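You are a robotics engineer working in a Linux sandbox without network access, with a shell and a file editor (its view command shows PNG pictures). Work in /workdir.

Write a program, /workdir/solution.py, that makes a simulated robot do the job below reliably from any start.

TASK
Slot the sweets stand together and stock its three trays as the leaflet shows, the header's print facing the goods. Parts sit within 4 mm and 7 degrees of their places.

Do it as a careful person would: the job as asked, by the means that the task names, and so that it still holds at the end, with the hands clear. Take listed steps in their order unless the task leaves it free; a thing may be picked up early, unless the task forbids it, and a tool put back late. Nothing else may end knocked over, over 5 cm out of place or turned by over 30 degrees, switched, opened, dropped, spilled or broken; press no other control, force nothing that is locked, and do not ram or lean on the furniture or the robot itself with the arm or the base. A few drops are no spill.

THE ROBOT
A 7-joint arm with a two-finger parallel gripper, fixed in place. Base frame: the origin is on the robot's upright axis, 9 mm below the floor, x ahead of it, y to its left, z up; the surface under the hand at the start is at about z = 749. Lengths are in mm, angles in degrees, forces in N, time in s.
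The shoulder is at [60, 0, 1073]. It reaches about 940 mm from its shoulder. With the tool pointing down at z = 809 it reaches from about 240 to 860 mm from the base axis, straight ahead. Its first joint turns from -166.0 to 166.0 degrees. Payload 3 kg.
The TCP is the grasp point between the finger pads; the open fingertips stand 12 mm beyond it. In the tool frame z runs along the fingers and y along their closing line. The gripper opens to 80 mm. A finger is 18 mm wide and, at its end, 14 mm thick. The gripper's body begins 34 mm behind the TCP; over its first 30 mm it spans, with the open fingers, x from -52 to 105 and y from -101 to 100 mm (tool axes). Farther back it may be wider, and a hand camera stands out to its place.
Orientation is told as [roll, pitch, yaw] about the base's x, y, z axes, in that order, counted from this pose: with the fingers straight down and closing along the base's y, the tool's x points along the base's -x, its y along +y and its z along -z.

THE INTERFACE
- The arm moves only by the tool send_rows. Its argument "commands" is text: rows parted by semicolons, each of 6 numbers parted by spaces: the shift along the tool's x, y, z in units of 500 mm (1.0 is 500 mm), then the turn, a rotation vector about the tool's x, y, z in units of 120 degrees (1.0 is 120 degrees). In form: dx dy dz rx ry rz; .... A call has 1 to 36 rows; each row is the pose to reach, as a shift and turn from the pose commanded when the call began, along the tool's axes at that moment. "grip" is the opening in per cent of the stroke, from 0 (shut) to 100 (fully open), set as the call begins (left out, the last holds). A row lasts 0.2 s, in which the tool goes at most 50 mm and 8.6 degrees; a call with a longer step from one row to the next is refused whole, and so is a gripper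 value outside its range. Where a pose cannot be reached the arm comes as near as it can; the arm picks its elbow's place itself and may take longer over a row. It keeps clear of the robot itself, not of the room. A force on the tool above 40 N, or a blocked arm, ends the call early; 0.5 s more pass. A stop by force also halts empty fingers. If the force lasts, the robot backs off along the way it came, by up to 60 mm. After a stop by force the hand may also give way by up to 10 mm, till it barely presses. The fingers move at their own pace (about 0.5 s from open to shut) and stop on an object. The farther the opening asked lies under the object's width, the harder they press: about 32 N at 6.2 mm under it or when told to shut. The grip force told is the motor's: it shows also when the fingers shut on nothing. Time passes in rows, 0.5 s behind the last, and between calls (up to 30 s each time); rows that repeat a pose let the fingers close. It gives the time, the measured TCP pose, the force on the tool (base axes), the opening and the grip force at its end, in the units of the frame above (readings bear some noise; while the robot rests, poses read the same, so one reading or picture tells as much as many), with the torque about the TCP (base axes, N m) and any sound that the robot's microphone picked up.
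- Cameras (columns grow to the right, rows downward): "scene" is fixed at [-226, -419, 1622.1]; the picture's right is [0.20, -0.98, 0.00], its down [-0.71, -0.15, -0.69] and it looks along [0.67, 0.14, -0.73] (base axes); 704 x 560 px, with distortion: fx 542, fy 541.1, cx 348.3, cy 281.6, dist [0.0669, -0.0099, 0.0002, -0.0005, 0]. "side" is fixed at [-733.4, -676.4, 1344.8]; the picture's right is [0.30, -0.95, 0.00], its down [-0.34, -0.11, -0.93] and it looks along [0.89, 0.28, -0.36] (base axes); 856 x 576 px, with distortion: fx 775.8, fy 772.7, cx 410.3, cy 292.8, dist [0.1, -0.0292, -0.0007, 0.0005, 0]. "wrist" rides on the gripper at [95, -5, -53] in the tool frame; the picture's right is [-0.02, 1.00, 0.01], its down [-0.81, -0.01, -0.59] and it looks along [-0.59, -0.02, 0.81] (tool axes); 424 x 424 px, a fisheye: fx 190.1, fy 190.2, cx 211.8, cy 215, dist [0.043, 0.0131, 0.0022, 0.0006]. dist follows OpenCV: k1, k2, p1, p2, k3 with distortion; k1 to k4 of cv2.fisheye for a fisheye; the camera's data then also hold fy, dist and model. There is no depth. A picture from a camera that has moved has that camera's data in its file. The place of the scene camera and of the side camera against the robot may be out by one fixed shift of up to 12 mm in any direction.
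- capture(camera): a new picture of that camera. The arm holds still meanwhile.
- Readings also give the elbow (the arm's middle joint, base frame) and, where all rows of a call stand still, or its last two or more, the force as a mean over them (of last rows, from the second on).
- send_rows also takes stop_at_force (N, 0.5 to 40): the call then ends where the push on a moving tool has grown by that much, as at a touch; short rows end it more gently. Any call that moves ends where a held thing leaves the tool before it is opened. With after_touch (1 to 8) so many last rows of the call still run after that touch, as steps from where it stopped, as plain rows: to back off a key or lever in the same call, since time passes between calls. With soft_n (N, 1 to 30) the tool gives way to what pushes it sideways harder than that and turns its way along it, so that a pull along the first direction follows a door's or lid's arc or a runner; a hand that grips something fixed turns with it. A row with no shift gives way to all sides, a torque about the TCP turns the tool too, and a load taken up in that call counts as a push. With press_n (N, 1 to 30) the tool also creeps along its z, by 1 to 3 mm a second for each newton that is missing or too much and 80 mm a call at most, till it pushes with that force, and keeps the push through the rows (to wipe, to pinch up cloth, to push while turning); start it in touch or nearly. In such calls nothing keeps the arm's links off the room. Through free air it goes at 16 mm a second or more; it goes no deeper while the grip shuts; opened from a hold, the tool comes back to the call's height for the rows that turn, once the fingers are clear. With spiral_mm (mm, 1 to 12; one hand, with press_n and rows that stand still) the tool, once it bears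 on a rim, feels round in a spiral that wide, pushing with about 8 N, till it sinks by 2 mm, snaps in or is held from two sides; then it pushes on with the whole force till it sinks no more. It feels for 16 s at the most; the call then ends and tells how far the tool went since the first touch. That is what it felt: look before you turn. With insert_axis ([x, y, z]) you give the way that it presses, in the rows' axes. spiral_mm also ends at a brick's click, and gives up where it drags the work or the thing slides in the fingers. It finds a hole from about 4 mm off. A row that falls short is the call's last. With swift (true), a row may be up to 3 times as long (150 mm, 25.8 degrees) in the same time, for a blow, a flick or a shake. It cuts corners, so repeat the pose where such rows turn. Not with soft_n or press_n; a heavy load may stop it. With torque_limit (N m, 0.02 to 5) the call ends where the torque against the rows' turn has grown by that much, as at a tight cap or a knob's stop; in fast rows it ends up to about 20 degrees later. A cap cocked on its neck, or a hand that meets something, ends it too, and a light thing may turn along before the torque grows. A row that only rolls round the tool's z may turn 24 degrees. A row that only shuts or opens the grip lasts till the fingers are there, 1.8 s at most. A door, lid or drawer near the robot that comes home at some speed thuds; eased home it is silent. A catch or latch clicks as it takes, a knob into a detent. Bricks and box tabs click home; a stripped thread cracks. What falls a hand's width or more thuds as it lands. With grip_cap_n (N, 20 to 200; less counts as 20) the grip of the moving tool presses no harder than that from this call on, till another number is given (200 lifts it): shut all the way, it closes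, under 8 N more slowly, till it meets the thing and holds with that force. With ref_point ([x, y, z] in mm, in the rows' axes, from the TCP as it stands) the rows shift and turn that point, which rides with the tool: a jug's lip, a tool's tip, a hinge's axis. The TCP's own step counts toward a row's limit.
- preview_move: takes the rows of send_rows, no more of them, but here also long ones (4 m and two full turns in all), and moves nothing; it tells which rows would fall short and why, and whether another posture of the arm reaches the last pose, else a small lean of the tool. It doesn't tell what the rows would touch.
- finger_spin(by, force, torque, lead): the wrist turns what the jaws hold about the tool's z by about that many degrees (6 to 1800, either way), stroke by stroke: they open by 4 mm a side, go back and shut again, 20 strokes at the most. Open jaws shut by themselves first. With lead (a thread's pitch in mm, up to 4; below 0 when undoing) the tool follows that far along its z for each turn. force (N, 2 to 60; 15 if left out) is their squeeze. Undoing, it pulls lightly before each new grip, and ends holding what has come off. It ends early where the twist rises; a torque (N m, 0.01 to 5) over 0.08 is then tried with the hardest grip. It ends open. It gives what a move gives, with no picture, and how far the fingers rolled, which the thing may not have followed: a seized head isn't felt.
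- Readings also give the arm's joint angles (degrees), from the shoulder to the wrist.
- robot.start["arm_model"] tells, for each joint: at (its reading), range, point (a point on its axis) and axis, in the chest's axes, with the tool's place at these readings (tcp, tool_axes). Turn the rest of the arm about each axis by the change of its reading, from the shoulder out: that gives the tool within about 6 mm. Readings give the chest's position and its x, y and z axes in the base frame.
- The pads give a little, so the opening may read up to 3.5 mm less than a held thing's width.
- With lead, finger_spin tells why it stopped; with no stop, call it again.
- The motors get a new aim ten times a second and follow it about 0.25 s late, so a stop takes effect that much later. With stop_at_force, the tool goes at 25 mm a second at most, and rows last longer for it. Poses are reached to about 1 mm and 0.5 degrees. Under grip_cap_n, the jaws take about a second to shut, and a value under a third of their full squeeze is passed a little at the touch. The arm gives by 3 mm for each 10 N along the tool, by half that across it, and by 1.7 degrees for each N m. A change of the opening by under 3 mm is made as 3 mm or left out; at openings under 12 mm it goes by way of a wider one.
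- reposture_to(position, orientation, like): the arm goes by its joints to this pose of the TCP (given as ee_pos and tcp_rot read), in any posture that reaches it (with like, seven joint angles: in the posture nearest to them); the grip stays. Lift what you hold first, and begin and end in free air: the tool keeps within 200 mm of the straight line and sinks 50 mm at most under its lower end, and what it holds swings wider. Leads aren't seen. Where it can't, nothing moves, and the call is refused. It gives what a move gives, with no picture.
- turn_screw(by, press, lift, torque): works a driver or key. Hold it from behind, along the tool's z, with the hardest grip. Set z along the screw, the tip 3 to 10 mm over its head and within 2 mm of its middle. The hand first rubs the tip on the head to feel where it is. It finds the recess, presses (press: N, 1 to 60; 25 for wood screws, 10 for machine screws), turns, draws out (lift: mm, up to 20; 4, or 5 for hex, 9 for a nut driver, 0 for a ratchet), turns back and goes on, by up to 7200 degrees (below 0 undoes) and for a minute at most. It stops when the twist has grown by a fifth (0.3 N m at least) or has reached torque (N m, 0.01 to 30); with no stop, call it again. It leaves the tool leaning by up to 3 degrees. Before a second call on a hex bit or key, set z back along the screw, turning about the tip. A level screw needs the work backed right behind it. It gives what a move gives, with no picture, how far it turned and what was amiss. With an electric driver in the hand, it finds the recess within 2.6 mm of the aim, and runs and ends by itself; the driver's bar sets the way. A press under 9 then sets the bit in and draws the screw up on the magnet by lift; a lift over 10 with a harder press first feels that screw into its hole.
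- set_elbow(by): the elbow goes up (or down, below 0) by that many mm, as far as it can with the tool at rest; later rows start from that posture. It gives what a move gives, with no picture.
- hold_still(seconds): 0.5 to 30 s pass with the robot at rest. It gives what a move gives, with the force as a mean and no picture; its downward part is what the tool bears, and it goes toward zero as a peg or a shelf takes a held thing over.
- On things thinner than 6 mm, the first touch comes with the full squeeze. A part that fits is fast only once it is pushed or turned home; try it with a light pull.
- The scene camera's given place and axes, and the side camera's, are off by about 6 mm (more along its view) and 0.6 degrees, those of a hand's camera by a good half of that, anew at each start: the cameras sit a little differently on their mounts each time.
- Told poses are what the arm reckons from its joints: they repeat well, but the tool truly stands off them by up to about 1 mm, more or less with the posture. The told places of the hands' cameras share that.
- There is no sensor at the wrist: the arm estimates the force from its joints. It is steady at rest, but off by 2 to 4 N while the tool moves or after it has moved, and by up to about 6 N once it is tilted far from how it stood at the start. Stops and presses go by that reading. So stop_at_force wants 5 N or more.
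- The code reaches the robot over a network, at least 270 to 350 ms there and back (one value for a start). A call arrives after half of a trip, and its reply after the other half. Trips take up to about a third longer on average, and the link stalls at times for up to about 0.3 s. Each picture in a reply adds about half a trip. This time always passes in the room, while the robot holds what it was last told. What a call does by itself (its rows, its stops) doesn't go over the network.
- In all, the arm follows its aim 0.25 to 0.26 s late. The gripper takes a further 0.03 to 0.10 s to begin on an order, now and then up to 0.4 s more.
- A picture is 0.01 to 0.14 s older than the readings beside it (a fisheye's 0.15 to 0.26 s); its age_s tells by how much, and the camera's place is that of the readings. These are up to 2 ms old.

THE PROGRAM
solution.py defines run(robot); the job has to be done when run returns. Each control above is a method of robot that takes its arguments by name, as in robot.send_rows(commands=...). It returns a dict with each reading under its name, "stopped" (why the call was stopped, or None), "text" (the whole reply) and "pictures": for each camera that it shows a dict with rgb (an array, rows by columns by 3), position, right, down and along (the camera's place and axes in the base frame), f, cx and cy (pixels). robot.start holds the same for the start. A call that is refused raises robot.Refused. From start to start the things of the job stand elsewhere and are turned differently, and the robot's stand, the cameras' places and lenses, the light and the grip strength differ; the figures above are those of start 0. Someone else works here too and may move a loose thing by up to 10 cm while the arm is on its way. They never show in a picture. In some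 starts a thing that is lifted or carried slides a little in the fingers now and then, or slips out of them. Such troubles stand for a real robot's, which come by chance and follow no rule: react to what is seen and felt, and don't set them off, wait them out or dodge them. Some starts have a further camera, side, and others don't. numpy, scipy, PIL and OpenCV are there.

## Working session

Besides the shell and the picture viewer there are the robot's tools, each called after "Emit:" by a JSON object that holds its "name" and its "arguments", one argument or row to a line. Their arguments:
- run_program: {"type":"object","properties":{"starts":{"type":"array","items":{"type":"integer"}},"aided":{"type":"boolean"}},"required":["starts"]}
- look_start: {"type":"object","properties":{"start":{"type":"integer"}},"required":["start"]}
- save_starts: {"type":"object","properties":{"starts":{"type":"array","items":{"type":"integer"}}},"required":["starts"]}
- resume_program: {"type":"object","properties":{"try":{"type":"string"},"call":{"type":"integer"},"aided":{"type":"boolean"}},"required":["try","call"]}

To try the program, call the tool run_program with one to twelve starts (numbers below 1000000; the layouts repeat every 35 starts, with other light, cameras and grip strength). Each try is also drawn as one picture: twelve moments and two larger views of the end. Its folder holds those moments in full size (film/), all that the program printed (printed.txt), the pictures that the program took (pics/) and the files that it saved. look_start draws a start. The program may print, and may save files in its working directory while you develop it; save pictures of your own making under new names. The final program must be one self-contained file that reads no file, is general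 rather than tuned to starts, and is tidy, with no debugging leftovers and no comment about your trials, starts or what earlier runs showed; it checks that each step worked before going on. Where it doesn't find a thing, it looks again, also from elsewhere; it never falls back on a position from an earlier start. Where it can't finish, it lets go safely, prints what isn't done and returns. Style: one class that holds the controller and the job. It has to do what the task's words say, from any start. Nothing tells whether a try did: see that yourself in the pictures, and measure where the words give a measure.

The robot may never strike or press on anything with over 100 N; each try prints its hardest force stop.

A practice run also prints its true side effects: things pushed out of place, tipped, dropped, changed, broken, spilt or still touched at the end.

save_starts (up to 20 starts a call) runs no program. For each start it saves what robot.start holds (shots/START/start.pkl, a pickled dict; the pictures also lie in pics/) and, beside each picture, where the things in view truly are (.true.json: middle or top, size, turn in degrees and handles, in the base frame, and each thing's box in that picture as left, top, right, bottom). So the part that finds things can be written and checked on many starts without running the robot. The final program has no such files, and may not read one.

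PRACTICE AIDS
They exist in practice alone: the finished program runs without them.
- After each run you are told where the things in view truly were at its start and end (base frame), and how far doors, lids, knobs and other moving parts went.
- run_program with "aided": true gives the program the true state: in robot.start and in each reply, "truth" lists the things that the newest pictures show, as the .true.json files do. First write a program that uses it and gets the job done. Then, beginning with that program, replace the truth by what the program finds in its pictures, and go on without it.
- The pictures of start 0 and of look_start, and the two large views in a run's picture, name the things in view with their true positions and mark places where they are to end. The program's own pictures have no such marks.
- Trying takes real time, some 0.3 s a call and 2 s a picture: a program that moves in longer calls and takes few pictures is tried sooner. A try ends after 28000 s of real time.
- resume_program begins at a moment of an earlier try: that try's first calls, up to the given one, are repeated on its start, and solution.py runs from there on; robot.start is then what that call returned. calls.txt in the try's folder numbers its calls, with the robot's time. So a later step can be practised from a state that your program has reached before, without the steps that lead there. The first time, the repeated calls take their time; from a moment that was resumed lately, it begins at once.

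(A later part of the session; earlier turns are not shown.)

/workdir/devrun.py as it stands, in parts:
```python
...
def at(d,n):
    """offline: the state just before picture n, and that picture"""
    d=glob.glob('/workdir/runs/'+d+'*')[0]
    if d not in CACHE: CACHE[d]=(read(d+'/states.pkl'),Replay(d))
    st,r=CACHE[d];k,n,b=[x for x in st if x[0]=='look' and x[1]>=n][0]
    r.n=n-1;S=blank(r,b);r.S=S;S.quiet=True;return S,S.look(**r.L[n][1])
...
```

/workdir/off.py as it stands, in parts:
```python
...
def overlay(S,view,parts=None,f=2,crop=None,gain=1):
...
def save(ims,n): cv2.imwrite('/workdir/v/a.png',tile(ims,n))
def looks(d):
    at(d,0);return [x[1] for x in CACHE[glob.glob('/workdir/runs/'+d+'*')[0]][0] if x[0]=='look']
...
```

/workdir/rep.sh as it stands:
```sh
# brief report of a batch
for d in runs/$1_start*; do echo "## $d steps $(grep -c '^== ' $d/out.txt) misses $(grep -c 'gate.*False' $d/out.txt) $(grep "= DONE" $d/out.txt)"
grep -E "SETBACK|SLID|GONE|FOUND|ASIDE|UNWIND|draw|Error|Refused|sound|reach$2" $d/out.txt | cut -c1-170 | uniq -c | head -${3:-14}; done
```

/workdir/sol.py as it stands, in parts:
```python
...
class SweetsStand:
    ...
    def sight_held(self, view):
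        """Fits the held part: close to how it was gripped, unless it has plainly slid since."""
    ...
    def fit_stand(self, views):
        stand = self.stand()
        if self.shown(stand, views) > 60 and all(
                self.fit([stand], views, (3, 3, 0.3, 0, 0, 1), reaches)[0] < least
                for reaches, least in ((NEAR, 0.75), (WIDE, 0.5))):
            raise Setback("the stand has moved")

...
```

Emit:
{"name": "run_program", "arguments": {
  "starts": [8,10,11,13,14,15],
  "aided": true
}}

```text
start 8: the program ran to its end; ended at 1081 s after 428 calls; force stops 0; side effects: none; picture: runs/019_start8/film.png
truly, at the start (base frame, mm): side board middle [725.0, 313.0, 833.0], turned -31.0 degrees; side board middle [755.0, 295.0, 833.0], turned -31.0 degrees; white stand tray middle [421.0, 431.0, 748.0], turned -69.0 degrees; mint gum pack middle [682.0, -230.0, 768.0], turned -135.0 degrees; mint gum pack middle [592.0, -454.0, 768.0], turned 45.0 degrees; lemon drop pack middle [732.0, -64.0, 768.0], turned 133.0 degrees; cherry drop pack middle [489.0, -200.0, 768.0], turned -98.0 degrees; cherry drop pack middle [763.0, -10.0, 768.0], turned 140.0 degrees; black stand tray middle [322.0, 370.0, 748.0], turned -81.0 degrees; hazelnut tube middle [568.0, -139.0, 776.0], turned 168.0 degrees; peanut tube middle [561.0, -196.0, 776.0], turned 52.0 degrees; raisin tube middle [433.0, -301.0, 776.0], turned 80.0 degrees; peanut tube middle [527.0, -317.0, 776.0], turned -15.0 degrees; hazelnut tube middle [406.0, 138.0, 776.0], turned 178.0 degrees; brown stand tray middle [517.0, 408.0, 748.0], turned -62.0 degrees; rose delight pack middle [673.0, -144.0, 775.0], turned 176.0 degrees
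truly, at the end (base frame, mm): side board middle [542.0, 199.0, 832.0], turned 98.0 degrees; side board middle [575.0, -43.0, 832.0], turned 98.0 degrees; white stand tray middle [624.0, 87.0, 778.0], turned -82.0 degrees; mint gum pack middle [630.0, 42.0, 803.0], turned 98.0 degrees; mint gum pack middle [637.0, -1.0, 803.0], turned 98.0 degrees; lemon drop pack middle [625.0, 88.0, 803.0], turned -82.0 degrees; cherry drop pack middle [612.0, 175.0, 803.0], turned 98.0 degrees; cherry drop pack middle [619.0, 132.0, 803.0], turned -82.0 degrees; black stand tray middle [572.0, 80.0, 808.0], turned -82.0 degrees; hazelnut tube middle [560.0, 168.0, 841.0], turned -85.0 degrees; peanut tube middle [579.0, 35.0, 841.0], turned 159.0 degrees; raisin tube middle [572.0, 79.0, 841.0], turned 178.0 degrees; peanut tube middle [566.0, 124.0, 841.0], turned 112.0 degrees; hazelnut tube middle [585.0, -10.0, 841.0], turned -24.0 degrees; brown stand tray middle [521.0, 73.0, 838.0], turned -82.0 degrees; rose delight pack middle [532.0, -10.0, 870.0], turned -82.0 degrees

start 10: the program ran to its end; ended at 1028 s after 433 calls; force stops 0; side effects: none; picture: runs/019_start10/film.png
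truly, at the start (base frame, mm): side board middle [703.0, 552.0, 825.0], turned 12.0 degrees; side board middle [735.0, 559.0, 825.0], turned 12.0 degrees; white stand tray middle [410.0, 540.0, 747.0], turned -90.0 degrees; mint gum pack middle [560.0, -180.0, 765.0], turned 156.0 degrees; mint gum pack middle [731.0, -59.0, 765.0], turned -160.0 degrees; lemon drop pack middle [783.0, 126.0, 765.0], turned -91.0 degrees; cherry drop pack middle [636.0, -307.0, 765.0], turned 167.0 degrees; cherry drop pack middle [789.0, -101.0, 765.0], turned 105.0 degrees; black stand tray middle [306.0, 527.0, 747.0], turned -81.0 degrees; hazelnut tube middle [717.0, 334.0, 772.0], turned -175.0 degrees; peanut tube middle [756.0, -196.0, 772.0], turned 48.0 degrees; raisin tube middle [777.0, 61.0, 772.0], turned 1.0 degrees; peanut tube middle [600.0, -118.0, 772.0], turned 83.0 degrees; hazelnut tube middle [542.0, -42.0, 772.0], turned -134.0 degrees; brown stand tray middle [522.0, 586.0, 747.0], turned -81.0 degrees; rose delight pack middle [486.0, 22.0, 772.0], turned 117.0 degrees
truly, at the end (base frame, mm): side board middle [580.0, 135.0, 824.0], turned -85.0 degrees; side board middle [559.0, 361.0, 824.0], turned -85.0 degrees; white stand tray middle [508.0, 240.0, 775.0], turned -85.0 degrees; mint gum pack middle [504.0, 283.0, 798.0], turned -85.0 degrees; mint gum pack middle [501.0, 324.0, 798.0], turned -84.0 degrees; lemon drop pack middle [509.0, 240.0, 798.0], turned -85.0 degrees; cherry drop pack middle [511.0, 199.0, 798.0], turned -85.0 degrees; cherry drop pack middle [515.0, 158.0, 798.0], turned -85.0 degrees; black stand tray middle [557.0, 245.0, 803.0], turned -85.0 degrees; hazelnut tube middle [564.0, 161.0, 833.0], turned 60.0 degrees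; peanut tube middle [553.0, 286.0, 833.0], turned 113.0 degrees; raisin tube middle [558.0, 245.0, 833.0], turned 157.0 degrees; peanut tube middle [561.0, 203.0, 833.0], turned 58.0 degrees; hazelnut tube middle [549.0, 328.0, 833.0], turned -119.0 degrees; brown stand tray middle [605.0, 251.0, 831.0], turned -85.0 degrees; rose delight pack middle [612.0, 173.0, 860.0], turned 96.0 degrees

start 11: the program ran to its end; ended at 1058 s after 545 calls; force stops 0; side effects: st sign is still touched; picture: runs/019_start11/film.png
truly, at the start (base frame, mm): side board middle [230.0, 793.0, 825.0], turned 46.0 degrees; side board middle [254.0, 818.0, 825.0], turned 46.0 degrees; white stand tray middle [34.0, 590.0, 742.0], turned -36.0 degrees; mint gum pack middle [532.0, 618.0, 761.0], turned 63.0 degrees; mint gum pack middle [811.0, 217.0, 761.0], turned 122.0 degrees; lemon drop pack middle [562.0, 399.0, 761.0], turned -105.0 degrees; cherry drop pack middle [558.0, 103.0, 761.0], turned 170.0 degrees; cherry drop pack middle [337.0, 370.0, 761.0], turned -89.0 degrees; black stand tray middle [141.0, 733.0, 742.0], turned -28.0 degrees; hazelnut tube middle [630.0, 240.0, 769.0], turned 87.0 degrees; peanut tube middle [724.0, 390.0, 769.0], turned -139.0 degrees; raisin tube middle [684.0, 126.0, 769.0], turned 166.0 degrees; peanut tube middle [765.0, 323.0, 769.0], turned -140.0 degrees; hazelnut tube middle [653.0, 73.0, 769.0], turned -85.0 degrees; brown stand tray middle [49.0, 688.0, 742.0], turned 147.0 degrees; rose delight pack middle [535.0, 273.0, 768.0], turned -144.0 degrees
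truly, at the end (base frame, mm): side board middle [493.0, 459.0, 824.0], turned -41.0 degrees; side board middle [310.0, 616.0, 824.0], turned -41.0 degrees; white stand tray middle [360.0, 488.0, 771.0], turned -41.0 degrees; mint gum pack middle [487.0, 173.0, 761.0], turned 90.0 degrees; mint gum pack middle [811.0, 217.0, 761.0], turned 122.0 degrees; lemon drop pack middle [562.0, 399.0, 761.0], turned -105.0 degrees; cherry drop pack middle [558.0, 103.0, 761.0], turned 170.0 degrees; cherry drop pack middle [337.0, 370.0, 761.0], turned -89.0 degrees; black stand tray middle [393.0, 527.0, 801.0], turned -41.0 degrees; hazelnut tube middle [630.0, 240.0, 769.0], turned 87.0 degrees; peanut tube middle [724.0, 390.0, 769.0], turned -139.0 degrees; raisin tube middle [684.0, 126.0, 769.0], turned 166.0 degrees; peanut tube middle [765.0, 323.0, 769.0], turned -140.0 degrees; hazelnut tube middle [653.0, 73.0, 769.0], turned -85.0 degrees; brown stand tray middle [426.0, 566.0, 831.0], turned 139.0 degrees; rose delight pack middle [535.0, 273.0, 768.0], turned -144.0 degrees

start 13: the program ran to its end; ended at 1161 s after 493 calls; force stops 0; side effects: none; picture: runs/019_start13/film.png
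truly, at the start (base frame, mm): side board middle [262.0, 674.0, 832.0], turned 47.0 degrees; side board middle [284.0, 698.0, 832.0], turned 47.0 degrees; white stand tray middle [209.0, 626.0, 753.0], turned -44.0 degrees; mint gum pack middle [748.0, 241.0, 771.0], turned -6.0 degrees; mint gum pack middle [520.0, -91.0, 771.0], turned -171.0 degrees; lemon drop pack middle [584.0, 70.0, 771.0], turned -161.0 degrees; cherry drop pack middle [554.0, 115.0, 771.0], turned 25.0 degrees; cherry drop pack middle [636.0, 246.0, 771.0], turned -143.0 degrees; black stand tray middle [73.0, 530.0, 753.0], turned -56.0 degrees; hazelnut tube middle [741.0, 79.0, 778.0], turned 109.0 degrees; peanut tube middle [382.0, 123.0, 778.0], turned -151.0 degrees; raisin tube middle [662.0, 70.0, 778.0], turned 93.0 degrees; peanut tube middle [752.0, 197.0, 778.0], turned -142.0 degrees; hazelnut tube middle [602.0, 355.0, 778.0], turned 33.0 degrees; brown stand tray middle [131.0, 574.0, 753.0], turned -58.0 degrees; rose delight pack middle [827.0, 109.0, 778.0], turned 172.0 degrees
truly, at the end (base frame, mm): side board middle [489.0, 384.0, 831.0], turned -5.0 degrees; side board middle [261.0, 406.0, 831.0], turned -5.0 degrees; white stand tray middle [371.0, 333.0, 781.0], turned 175.0 degrees; mint gum pack middle [328.0, 336.0, 804.0], turned -5.0 degrees; mint gum pack middle [286.0, 341.0, 804.0], turned -5.0 degrees; lemon drop pack middle [371.0, 332.0, 804.0], turned 174.0 degrees; cherry drop pack middle [455.0, 325.0, 804.0], turned -5.0 degrees; cherry drop pack middle [412.0, 329.0, 804.0], turned 174.0 degrees; black stand tray middle [375.0, 382.0, 809.0], turned 175.0 degrees; hazelnut tube middle [291.0, 390.0, 839.0], turned 154.0 degrees; peanut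 tube middle [417.0, 379.0, 839.0], turned 54.0 degrees; raisin tube middle [376.0, 383.0, 839.0], turned -134.0 degrees; peanut tube middle [333.0, 386.0, 839.0], turned -42.0 degrees; hazelnut tube middle [460.0, 374.0, 839.0], turned 128.0 degrees; brown stand tray middle [379.0, 431.0, 837.0], turned 175.0 degrees; rose delight pack middle [700.0, 212.0, 758.0], turned 174.0 degrees

start 14: the program ran to its end; ended at 994 s after 448 calls; force stops 0; side effects: none; picture: runs/019_start14/film.png
truly, at the start (base frame, mm): side board middle [487.0, 563.0, 836.0], turned 34.0 degrees; side board middle [515.0, 582.0, 836.0], turned 34.0 degrees; white stand tray middle [216.0, 527.0, 754.0], turned -61.0 degrees; mint gum pack middle [663.0, 5.0, 773.0], turned -45.0 degrees; mint gum pack middle [715.0, -160.0, 773.0], turned -28.0 degrees; lemon drop pack middle [557.0, -155.0, 773.0], turned -123.0 degrees; cherry drop pack middle [340.0, 143.0, 773.0], turned 84.0 degrees; cherry drop pack middle [789.0, -115.0, 773.0], turned 68.0 degrees; black stand tray middle [126.0, 506.0, 754.0], turned -66.0 degrees; hazelnut tube middle [707.0, 175.0, 781.0], turned -76.0 degrees; peanut tube middle [722.0, -4.0, 781.0], turned 166.0 degrees; raisin tube middle [419.0, -7.0, 781.0], turned -99.0 degrees; peanut tube middle [487.0, 87.0, 781.0], turned 27.0 degrees; hazelnut tube middle [350.0, 218.0, 781.0], turned -149.0 degrees; brown stand tray middle [290.0, 583.0, 754.0], turned -70.0 degrees; rose delight pack middle [588.0, 17.0, 780.0], turned 56.0 degrees
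truly, at the end (base frame, mm): side board middle [500.0, 158.0, 835.0], turned -80.0 degrees; side board middle [460.0, 390.0, 835.0], turned -80.0 degrees; white stand tray middle [418.0, 262.0, 783.0], turned -80.0 degrees; mint gum pack middle [403.0, 348.0, 807.0], turned -80.0 degrees; mint gum pack middle [581.0, 63.0, 764.0], turned 125.0 degrees; lemon drop pack middle [417.0, 263.0, 807.0], turned -80.0 degrees; cherry drop pack middle [432.0, 177.0, 807.0], turned 100.0 degrees; cherry drop pack middle [425.0, 220.0, 807.0], turned 100.0 degrees; black stand tray middle [467.0, 272.0, 812.0], turned -80.0 degrees; hazelnut tube middle [707.0, 175.0, 781.0], turned -76.0 degrees; peanut tube middle [722.0, -4.0, 781.0], turned 166.0 degrees; raisin tube middle [419.0, -7.0, 781.0], turned -99.0 degrees; peanut tube middle [487.0, 87.0, 781.0], turned 27.0 degrees; hazelnut tube middle [350.0, 218.0, 781.0], turned -149.0 degrees; brown stand tray middle [516.0, 281.0, 841.0], turned 100.0 degrees; rose delight pack middle [588.0, 17.0, 780.0], turned 56.0 degrees

start 15: the program ran to its end; ended at 1073 s after 440 calls; force stops 0; side effects: none; picture: runs/019_start15/film.png
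truly, at the start (base frame, mm): side board middle [450.0, 706.0, 820.0], turned 17.0 degrees; side board middle [481.0, 715.0, 820.0], turned 17.0 degrees; white stand tray middle [239.0, 621.0, 742.0], turned 130.0 degrees; mint gum pack middle [599.0, -6.0, 760.0], turned -40.0 degrees; mint gum pack middle [646.0, 64.0, 760.0], turned -73.0 degrees; lemon drop pack middle [682.0, 445.0, 760.0], turned 135.0 degrees; cherry drop pack middle [750.0, 152.0, 760.0], turned 139.0 degrees; cherry drop pack middle [685.0, 11.0, 760.0], turned -152.0 degrees; black stand tray middle [328.0, 650.0, 742.0], turned -42.0 degrees; hazelnut tube middle [759.0, 226.0, 768.0], turned 21.0 degrees; peanut tube middle [786.0, 82.0, 768.0], turned -151.0 degrees; raisin tube middle [424.0, 218.0, 768.0], turned -102.0 degrees; peanut tube middle [514.0, 160.0, 768.0], turned -178.0 degrees; hazelnut tube middle [388.0, 291.0, 768.0], turned 37.0 degrees; brown stand tray middle [151.0, 583.0, 742.0], turned 132.0 degrees; rose delight pack middle [612.0, 500.0, 767.0], turned -49.0 degrees
truly, at the end (base frame, mm): side board middle [555.0, 305.0, 820.0], turned -60.0 degrees; side board middle [441.0, 501.0, 820.0], turned -60.0 degrees; white stand tray middle [445.0, 371.0, 770.0], turned 120.0 degrees; mint gum pack middle [403.0, 444.0, 793.0], turned -60.0 degrees; mint gum pack middle [424.0, 407.0, 793.0], turned 120.0 degrees; lemon drop pack middle [445.0, 370.0, 793.0], turned 120.0 degrees; cherry drop pack middle [487.0, 299.0, 793.0], turned -60.0 degrees; cherry drop pack middle [466.0, 335.0, 793.0], turned -60.0 degrees; black stand tray middle [487.0, 395.0, 798.0], turned -60.0 degrees; hazelnut tube middle [445.0, 468.0, 828.0], turned 41.0 degrees;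 peanut tube middle [466.0, 432.0, 828.0], turned -92.0 degrees; raisin tube middle [487.0, 395.0, 828.0], turned -62.0 degrees; peanut tube middle [508.0, 359.0, 828.0], turned 151.0 degrees; hazelnut tube middle [530.0, 323.0, 828.0], turned 67.0 degrees; brown stand tray middle [529.0, 421.0, 826.0], turned 120.0 degrees; rose delight pack middle [490.0, 489.0, 855.0], turned 120.0 degrees
```

```bash
cd /workdir; sed -i 's/SETBACK|SLID|GONE|FOUND|/SETBACK|GONE|FOUND .*\\[.+\\]|ends|leant|/; s/UNWIND|//' rep.sh; sh rep.sh 019
```

```text
## runs/019_start10 steps 22 misses 4 == DONE @433 t=1028 cpu=113
      1    draw [-31. -26.   0.   0.   0. -22.] 49.03377257373319 inf
      1    ends [0.8 9.5]
## runs/019_start11 steps 7 misses 101 
      1    draw [  0.   0.   0.   0.   0. -16.] 45.7390245631882 inf
      1 ASIDE mint pack True
      1 SETBACK the header does not go in
      1 GONE [('header', [407.0, 617.0])] 253
      3 SETBACK the header does not go in
## runs/019_start13 steps 25 misses 5 
      1 SETBACK the rose pack slipped out
      1 GONE [('rose pack', [827.0, 109.0])] 364
      2 SETBACK cannot get hold of the rose pack
      1 FOUND True [('rose pack', [865.1, 281.2, 742.4, 0.0, 0.0, 126.9])]
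      1 ASIDE rose pack False
      1 SETBACK cannot get hold of the rose pack
      1 ASIDE rose pack False
      1 SETBACK cannot get hold of the rose pack
## runs/019_start14 steps 19 misses 17 
      1 GONE [('black tray', [126.0, 506.0])] 99
      1 SETBACK things have moved round the black tray
      1 GONE [('black tray', [126.0, 506.0])] 106
      1 FOUND True [('black tray', [211.8, 463.0, 743.4, 0.0, 0.0, 22.9])]
      1 SETBACK things have moved round the header
      1 SETBACK the mint pack slipped out
      1 GONE [('mint pack', [715.0, -160.0])] 275
      1 SETBACK things have moved round the mint pack
      1 GONE [('mint pack', [715.0, -160.0])] 282
      4 SETBACK cannot get hold of the mint pack
## runs/019_start15 steps 22 misses 7 == DONE @440 t=1073 cpu=108
      1 ASIDE rose pack True
      1 ASIDE lemon pack True
## runs/019_start8 steps 25 misses 0 
      1    ends [5.8 0.8]
      1 SETBACK the pistachio pack slipped out
      1 ASIDE rose pack False
      1 SETBACK cannot get hold of the rose pack
      1 ASIDE rose pack False
      1 SETBACK cannot get hold of the rose pack
      1 ASIDE rose pack False
      1 SETBACK cannot get hold of the rose pack
      1 ASIDE rose pack False
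      1 SETBACK cannot get hold of the rose pack
```

```bash
cd /workdir && sed -n '/== header/,$p' runs/019_start11/out.txt | grep -v "  !" | cut -c1-150 | head -16; echo; grep -E "plan|False|SLID|SETB|fit pick" runs/019_start14/out.txt | grep -B2 "False\|round the header" | cut -c1-130 | head -36; cat > t1.py <<'E'
from off import *
d='019_start11'
ns=[n for n in looks(d) if n>175][:7];print(ns)
ims=[]
for n in (ns[1],ns[2],ns[3],ns[6]):
    S,v=at(d,n)
    if S.held: S.sight_held(v);S.fit_stand([v])
    ims.append(overlay(S,v,f=2,crop=(20,20,404,404)))
save(ims,2)
E
python3 t1.py
```

```text
== header @163 t=398 cpu=53
   plan header cost 23.0 open 18/10 rise 0.0 [0.0, 29.6, 89.7, 0.0, -30.0, -90.0] [846.0, 74.0, -247.0, 22.0, -20.0, 47.0]
   width 4.0 3.9 34.0
   gate [122   0] [0. 0.] True [ 0.5 -1.  -3.7] 3.6
   gate [-122    0] [0. 0.] True [-0.6  0.4 -3.8] 3.9
   SLID 181 [0.9, 0.4, 1.6, -0.1, -0.9, -0.0]
   gate [122  25] [0. 0.] True [ 0.3  0.3 -2.9] 10.5
   gate [122  25] [0. 0.] True [ 0.4 -0.3 -3.4] stop
   gate [-122   25] [0. 0.] False [ 0.3 -0.1 -1.5] 10.5
   gate [122  25] [-0.7  0.7] False [ 0.6 -0.2 -0.1] 6.3
   gate [122  25] [ 0.1 -1.4] False [ 1.1  0.6 -0.3] 5.7
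   gate [122  25] [1.1 1.4] False [ 1.4  1.  -0.7] 4.9
   gate [122  25] [-2.  -0.3] False [-0.2 -0.1 -0.2] 6.1
   gate [122  25] [ 1.9 -1.2] False [ 1.8  0.3 -0.7] 6.3
   gate [122  25] [-0.6  2.4] False [ 0.3 -0.  -0.3] 5.9
   gate [122  25] [-1.2 -2.3] False [ 0.6  0.  -0.5] 5.9

   plan header cost 4.5 open 18/10 rise 0.0 [0.0, 29.0, 87.9, 0.0, 0.0, 90.0] [767.0, 49.0, -237.0, 1.0, 2.0, -105.0]
   fit pick [158] header q0.50 [0.0, -0.0, -0.0, 0.0, 0.9, -0.7]
SETBACK things have moved round the header
   plan header cost 4.2 open 18/10 rise 0.0 [0.0, 29.0, 87.9, 0.0, 0.0, 90.0] [764.0, 49.0, -237.0, -0.0, -0.0, -105.0]
   SLID 175 [0.1, -0.1, -1.1, -0.0, -3.2, -0.0]
   gate [122  25] [0. 0.] False [ 0.2 -1.2  1.4] stop
   gate [122  25] [0. 0.] False [0.2 0.4 1.2] 9.1
   gate [122  25] [-0.7  0.7] False [-0.4  0.5  1.2] 9.2
   SLID 191 [0.0, 0.0, -0.2, -0.0, -3.2, 0.0]
   gate [122  25] [ 0.1 -1.4] False [0.5 1.9 5.8] stop
   gate [122  25] [1.1 1.4] False [ 0.7 -0.3  2.9] stop
   SLID 197 [-0.1, -0.0, 0.4, -0.0, -1.6, 0.0]
   gate [122  25] [-2.  -0.3] False [-0.8  1.4  4.4] stop
   gate [122  25] [ 1.9 -1.2] False [0.5 0.6 4.5] stop
   gate [122  25] [-0.6  2.4] False [-0.2  0.6  4.4] stop
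   gate [122  25] [-1.2 -2.3] False [-0.6  0.5  4.6] stop
   gate [122  25] [2.7 1. ] False [ 0.7 -0.4  4.5] stop
   gate [122  25] [-2.8  1.1] False [-0.9 -0.1  4.6] stop
   gate [122  25] [ 1.3 -2.9] False [-0.3  1.7  4.5] stop
   gate [122  25] [1.  3.2] False [0.  1.4 4.2] stop
   gate [122  25] [-3.  -1.7] False [-1.2  1.2  4.3] stop
   gate [122  25] [ 3.5 -0.8] False [0.7 1.3 4. ] stop
   gate [122  25] [-2.2  3.1] False [-0.2  0.3  3.8] stop
   gate [122  25] [-0.5 -3.8] False [-0.1  0.9  3.9] stop
--
   plan mint pack cost 9.7 open 17/10 rise 3.3 [0.0, 0.0, 54.1, 0.0, 0.0, -90.0] [674.0, -14.0, -276.0, -0.0, 0.0, -14.0]
SETBACK things have moved round the mint pack
FOUND False []
FOUND False []
FOUND False []
--
   plan cherry pack cost 14.7 open 17/10 rise 3.3 [0.0, 0.0, 55.3, 0.0, 8.0, 90.0] [315.0, 27.0, -274.0, -7.0, 4.0, 58.0]
SETBACK cannot get hold of the mint pack
FOUND False []
FOUND False []
FOUND False []
[177, 179, 181, 183, 185, 188, 191]
   SLID 181 [0.9, 0.4, 1.6, -0.1, -0.9, -0.0]
```

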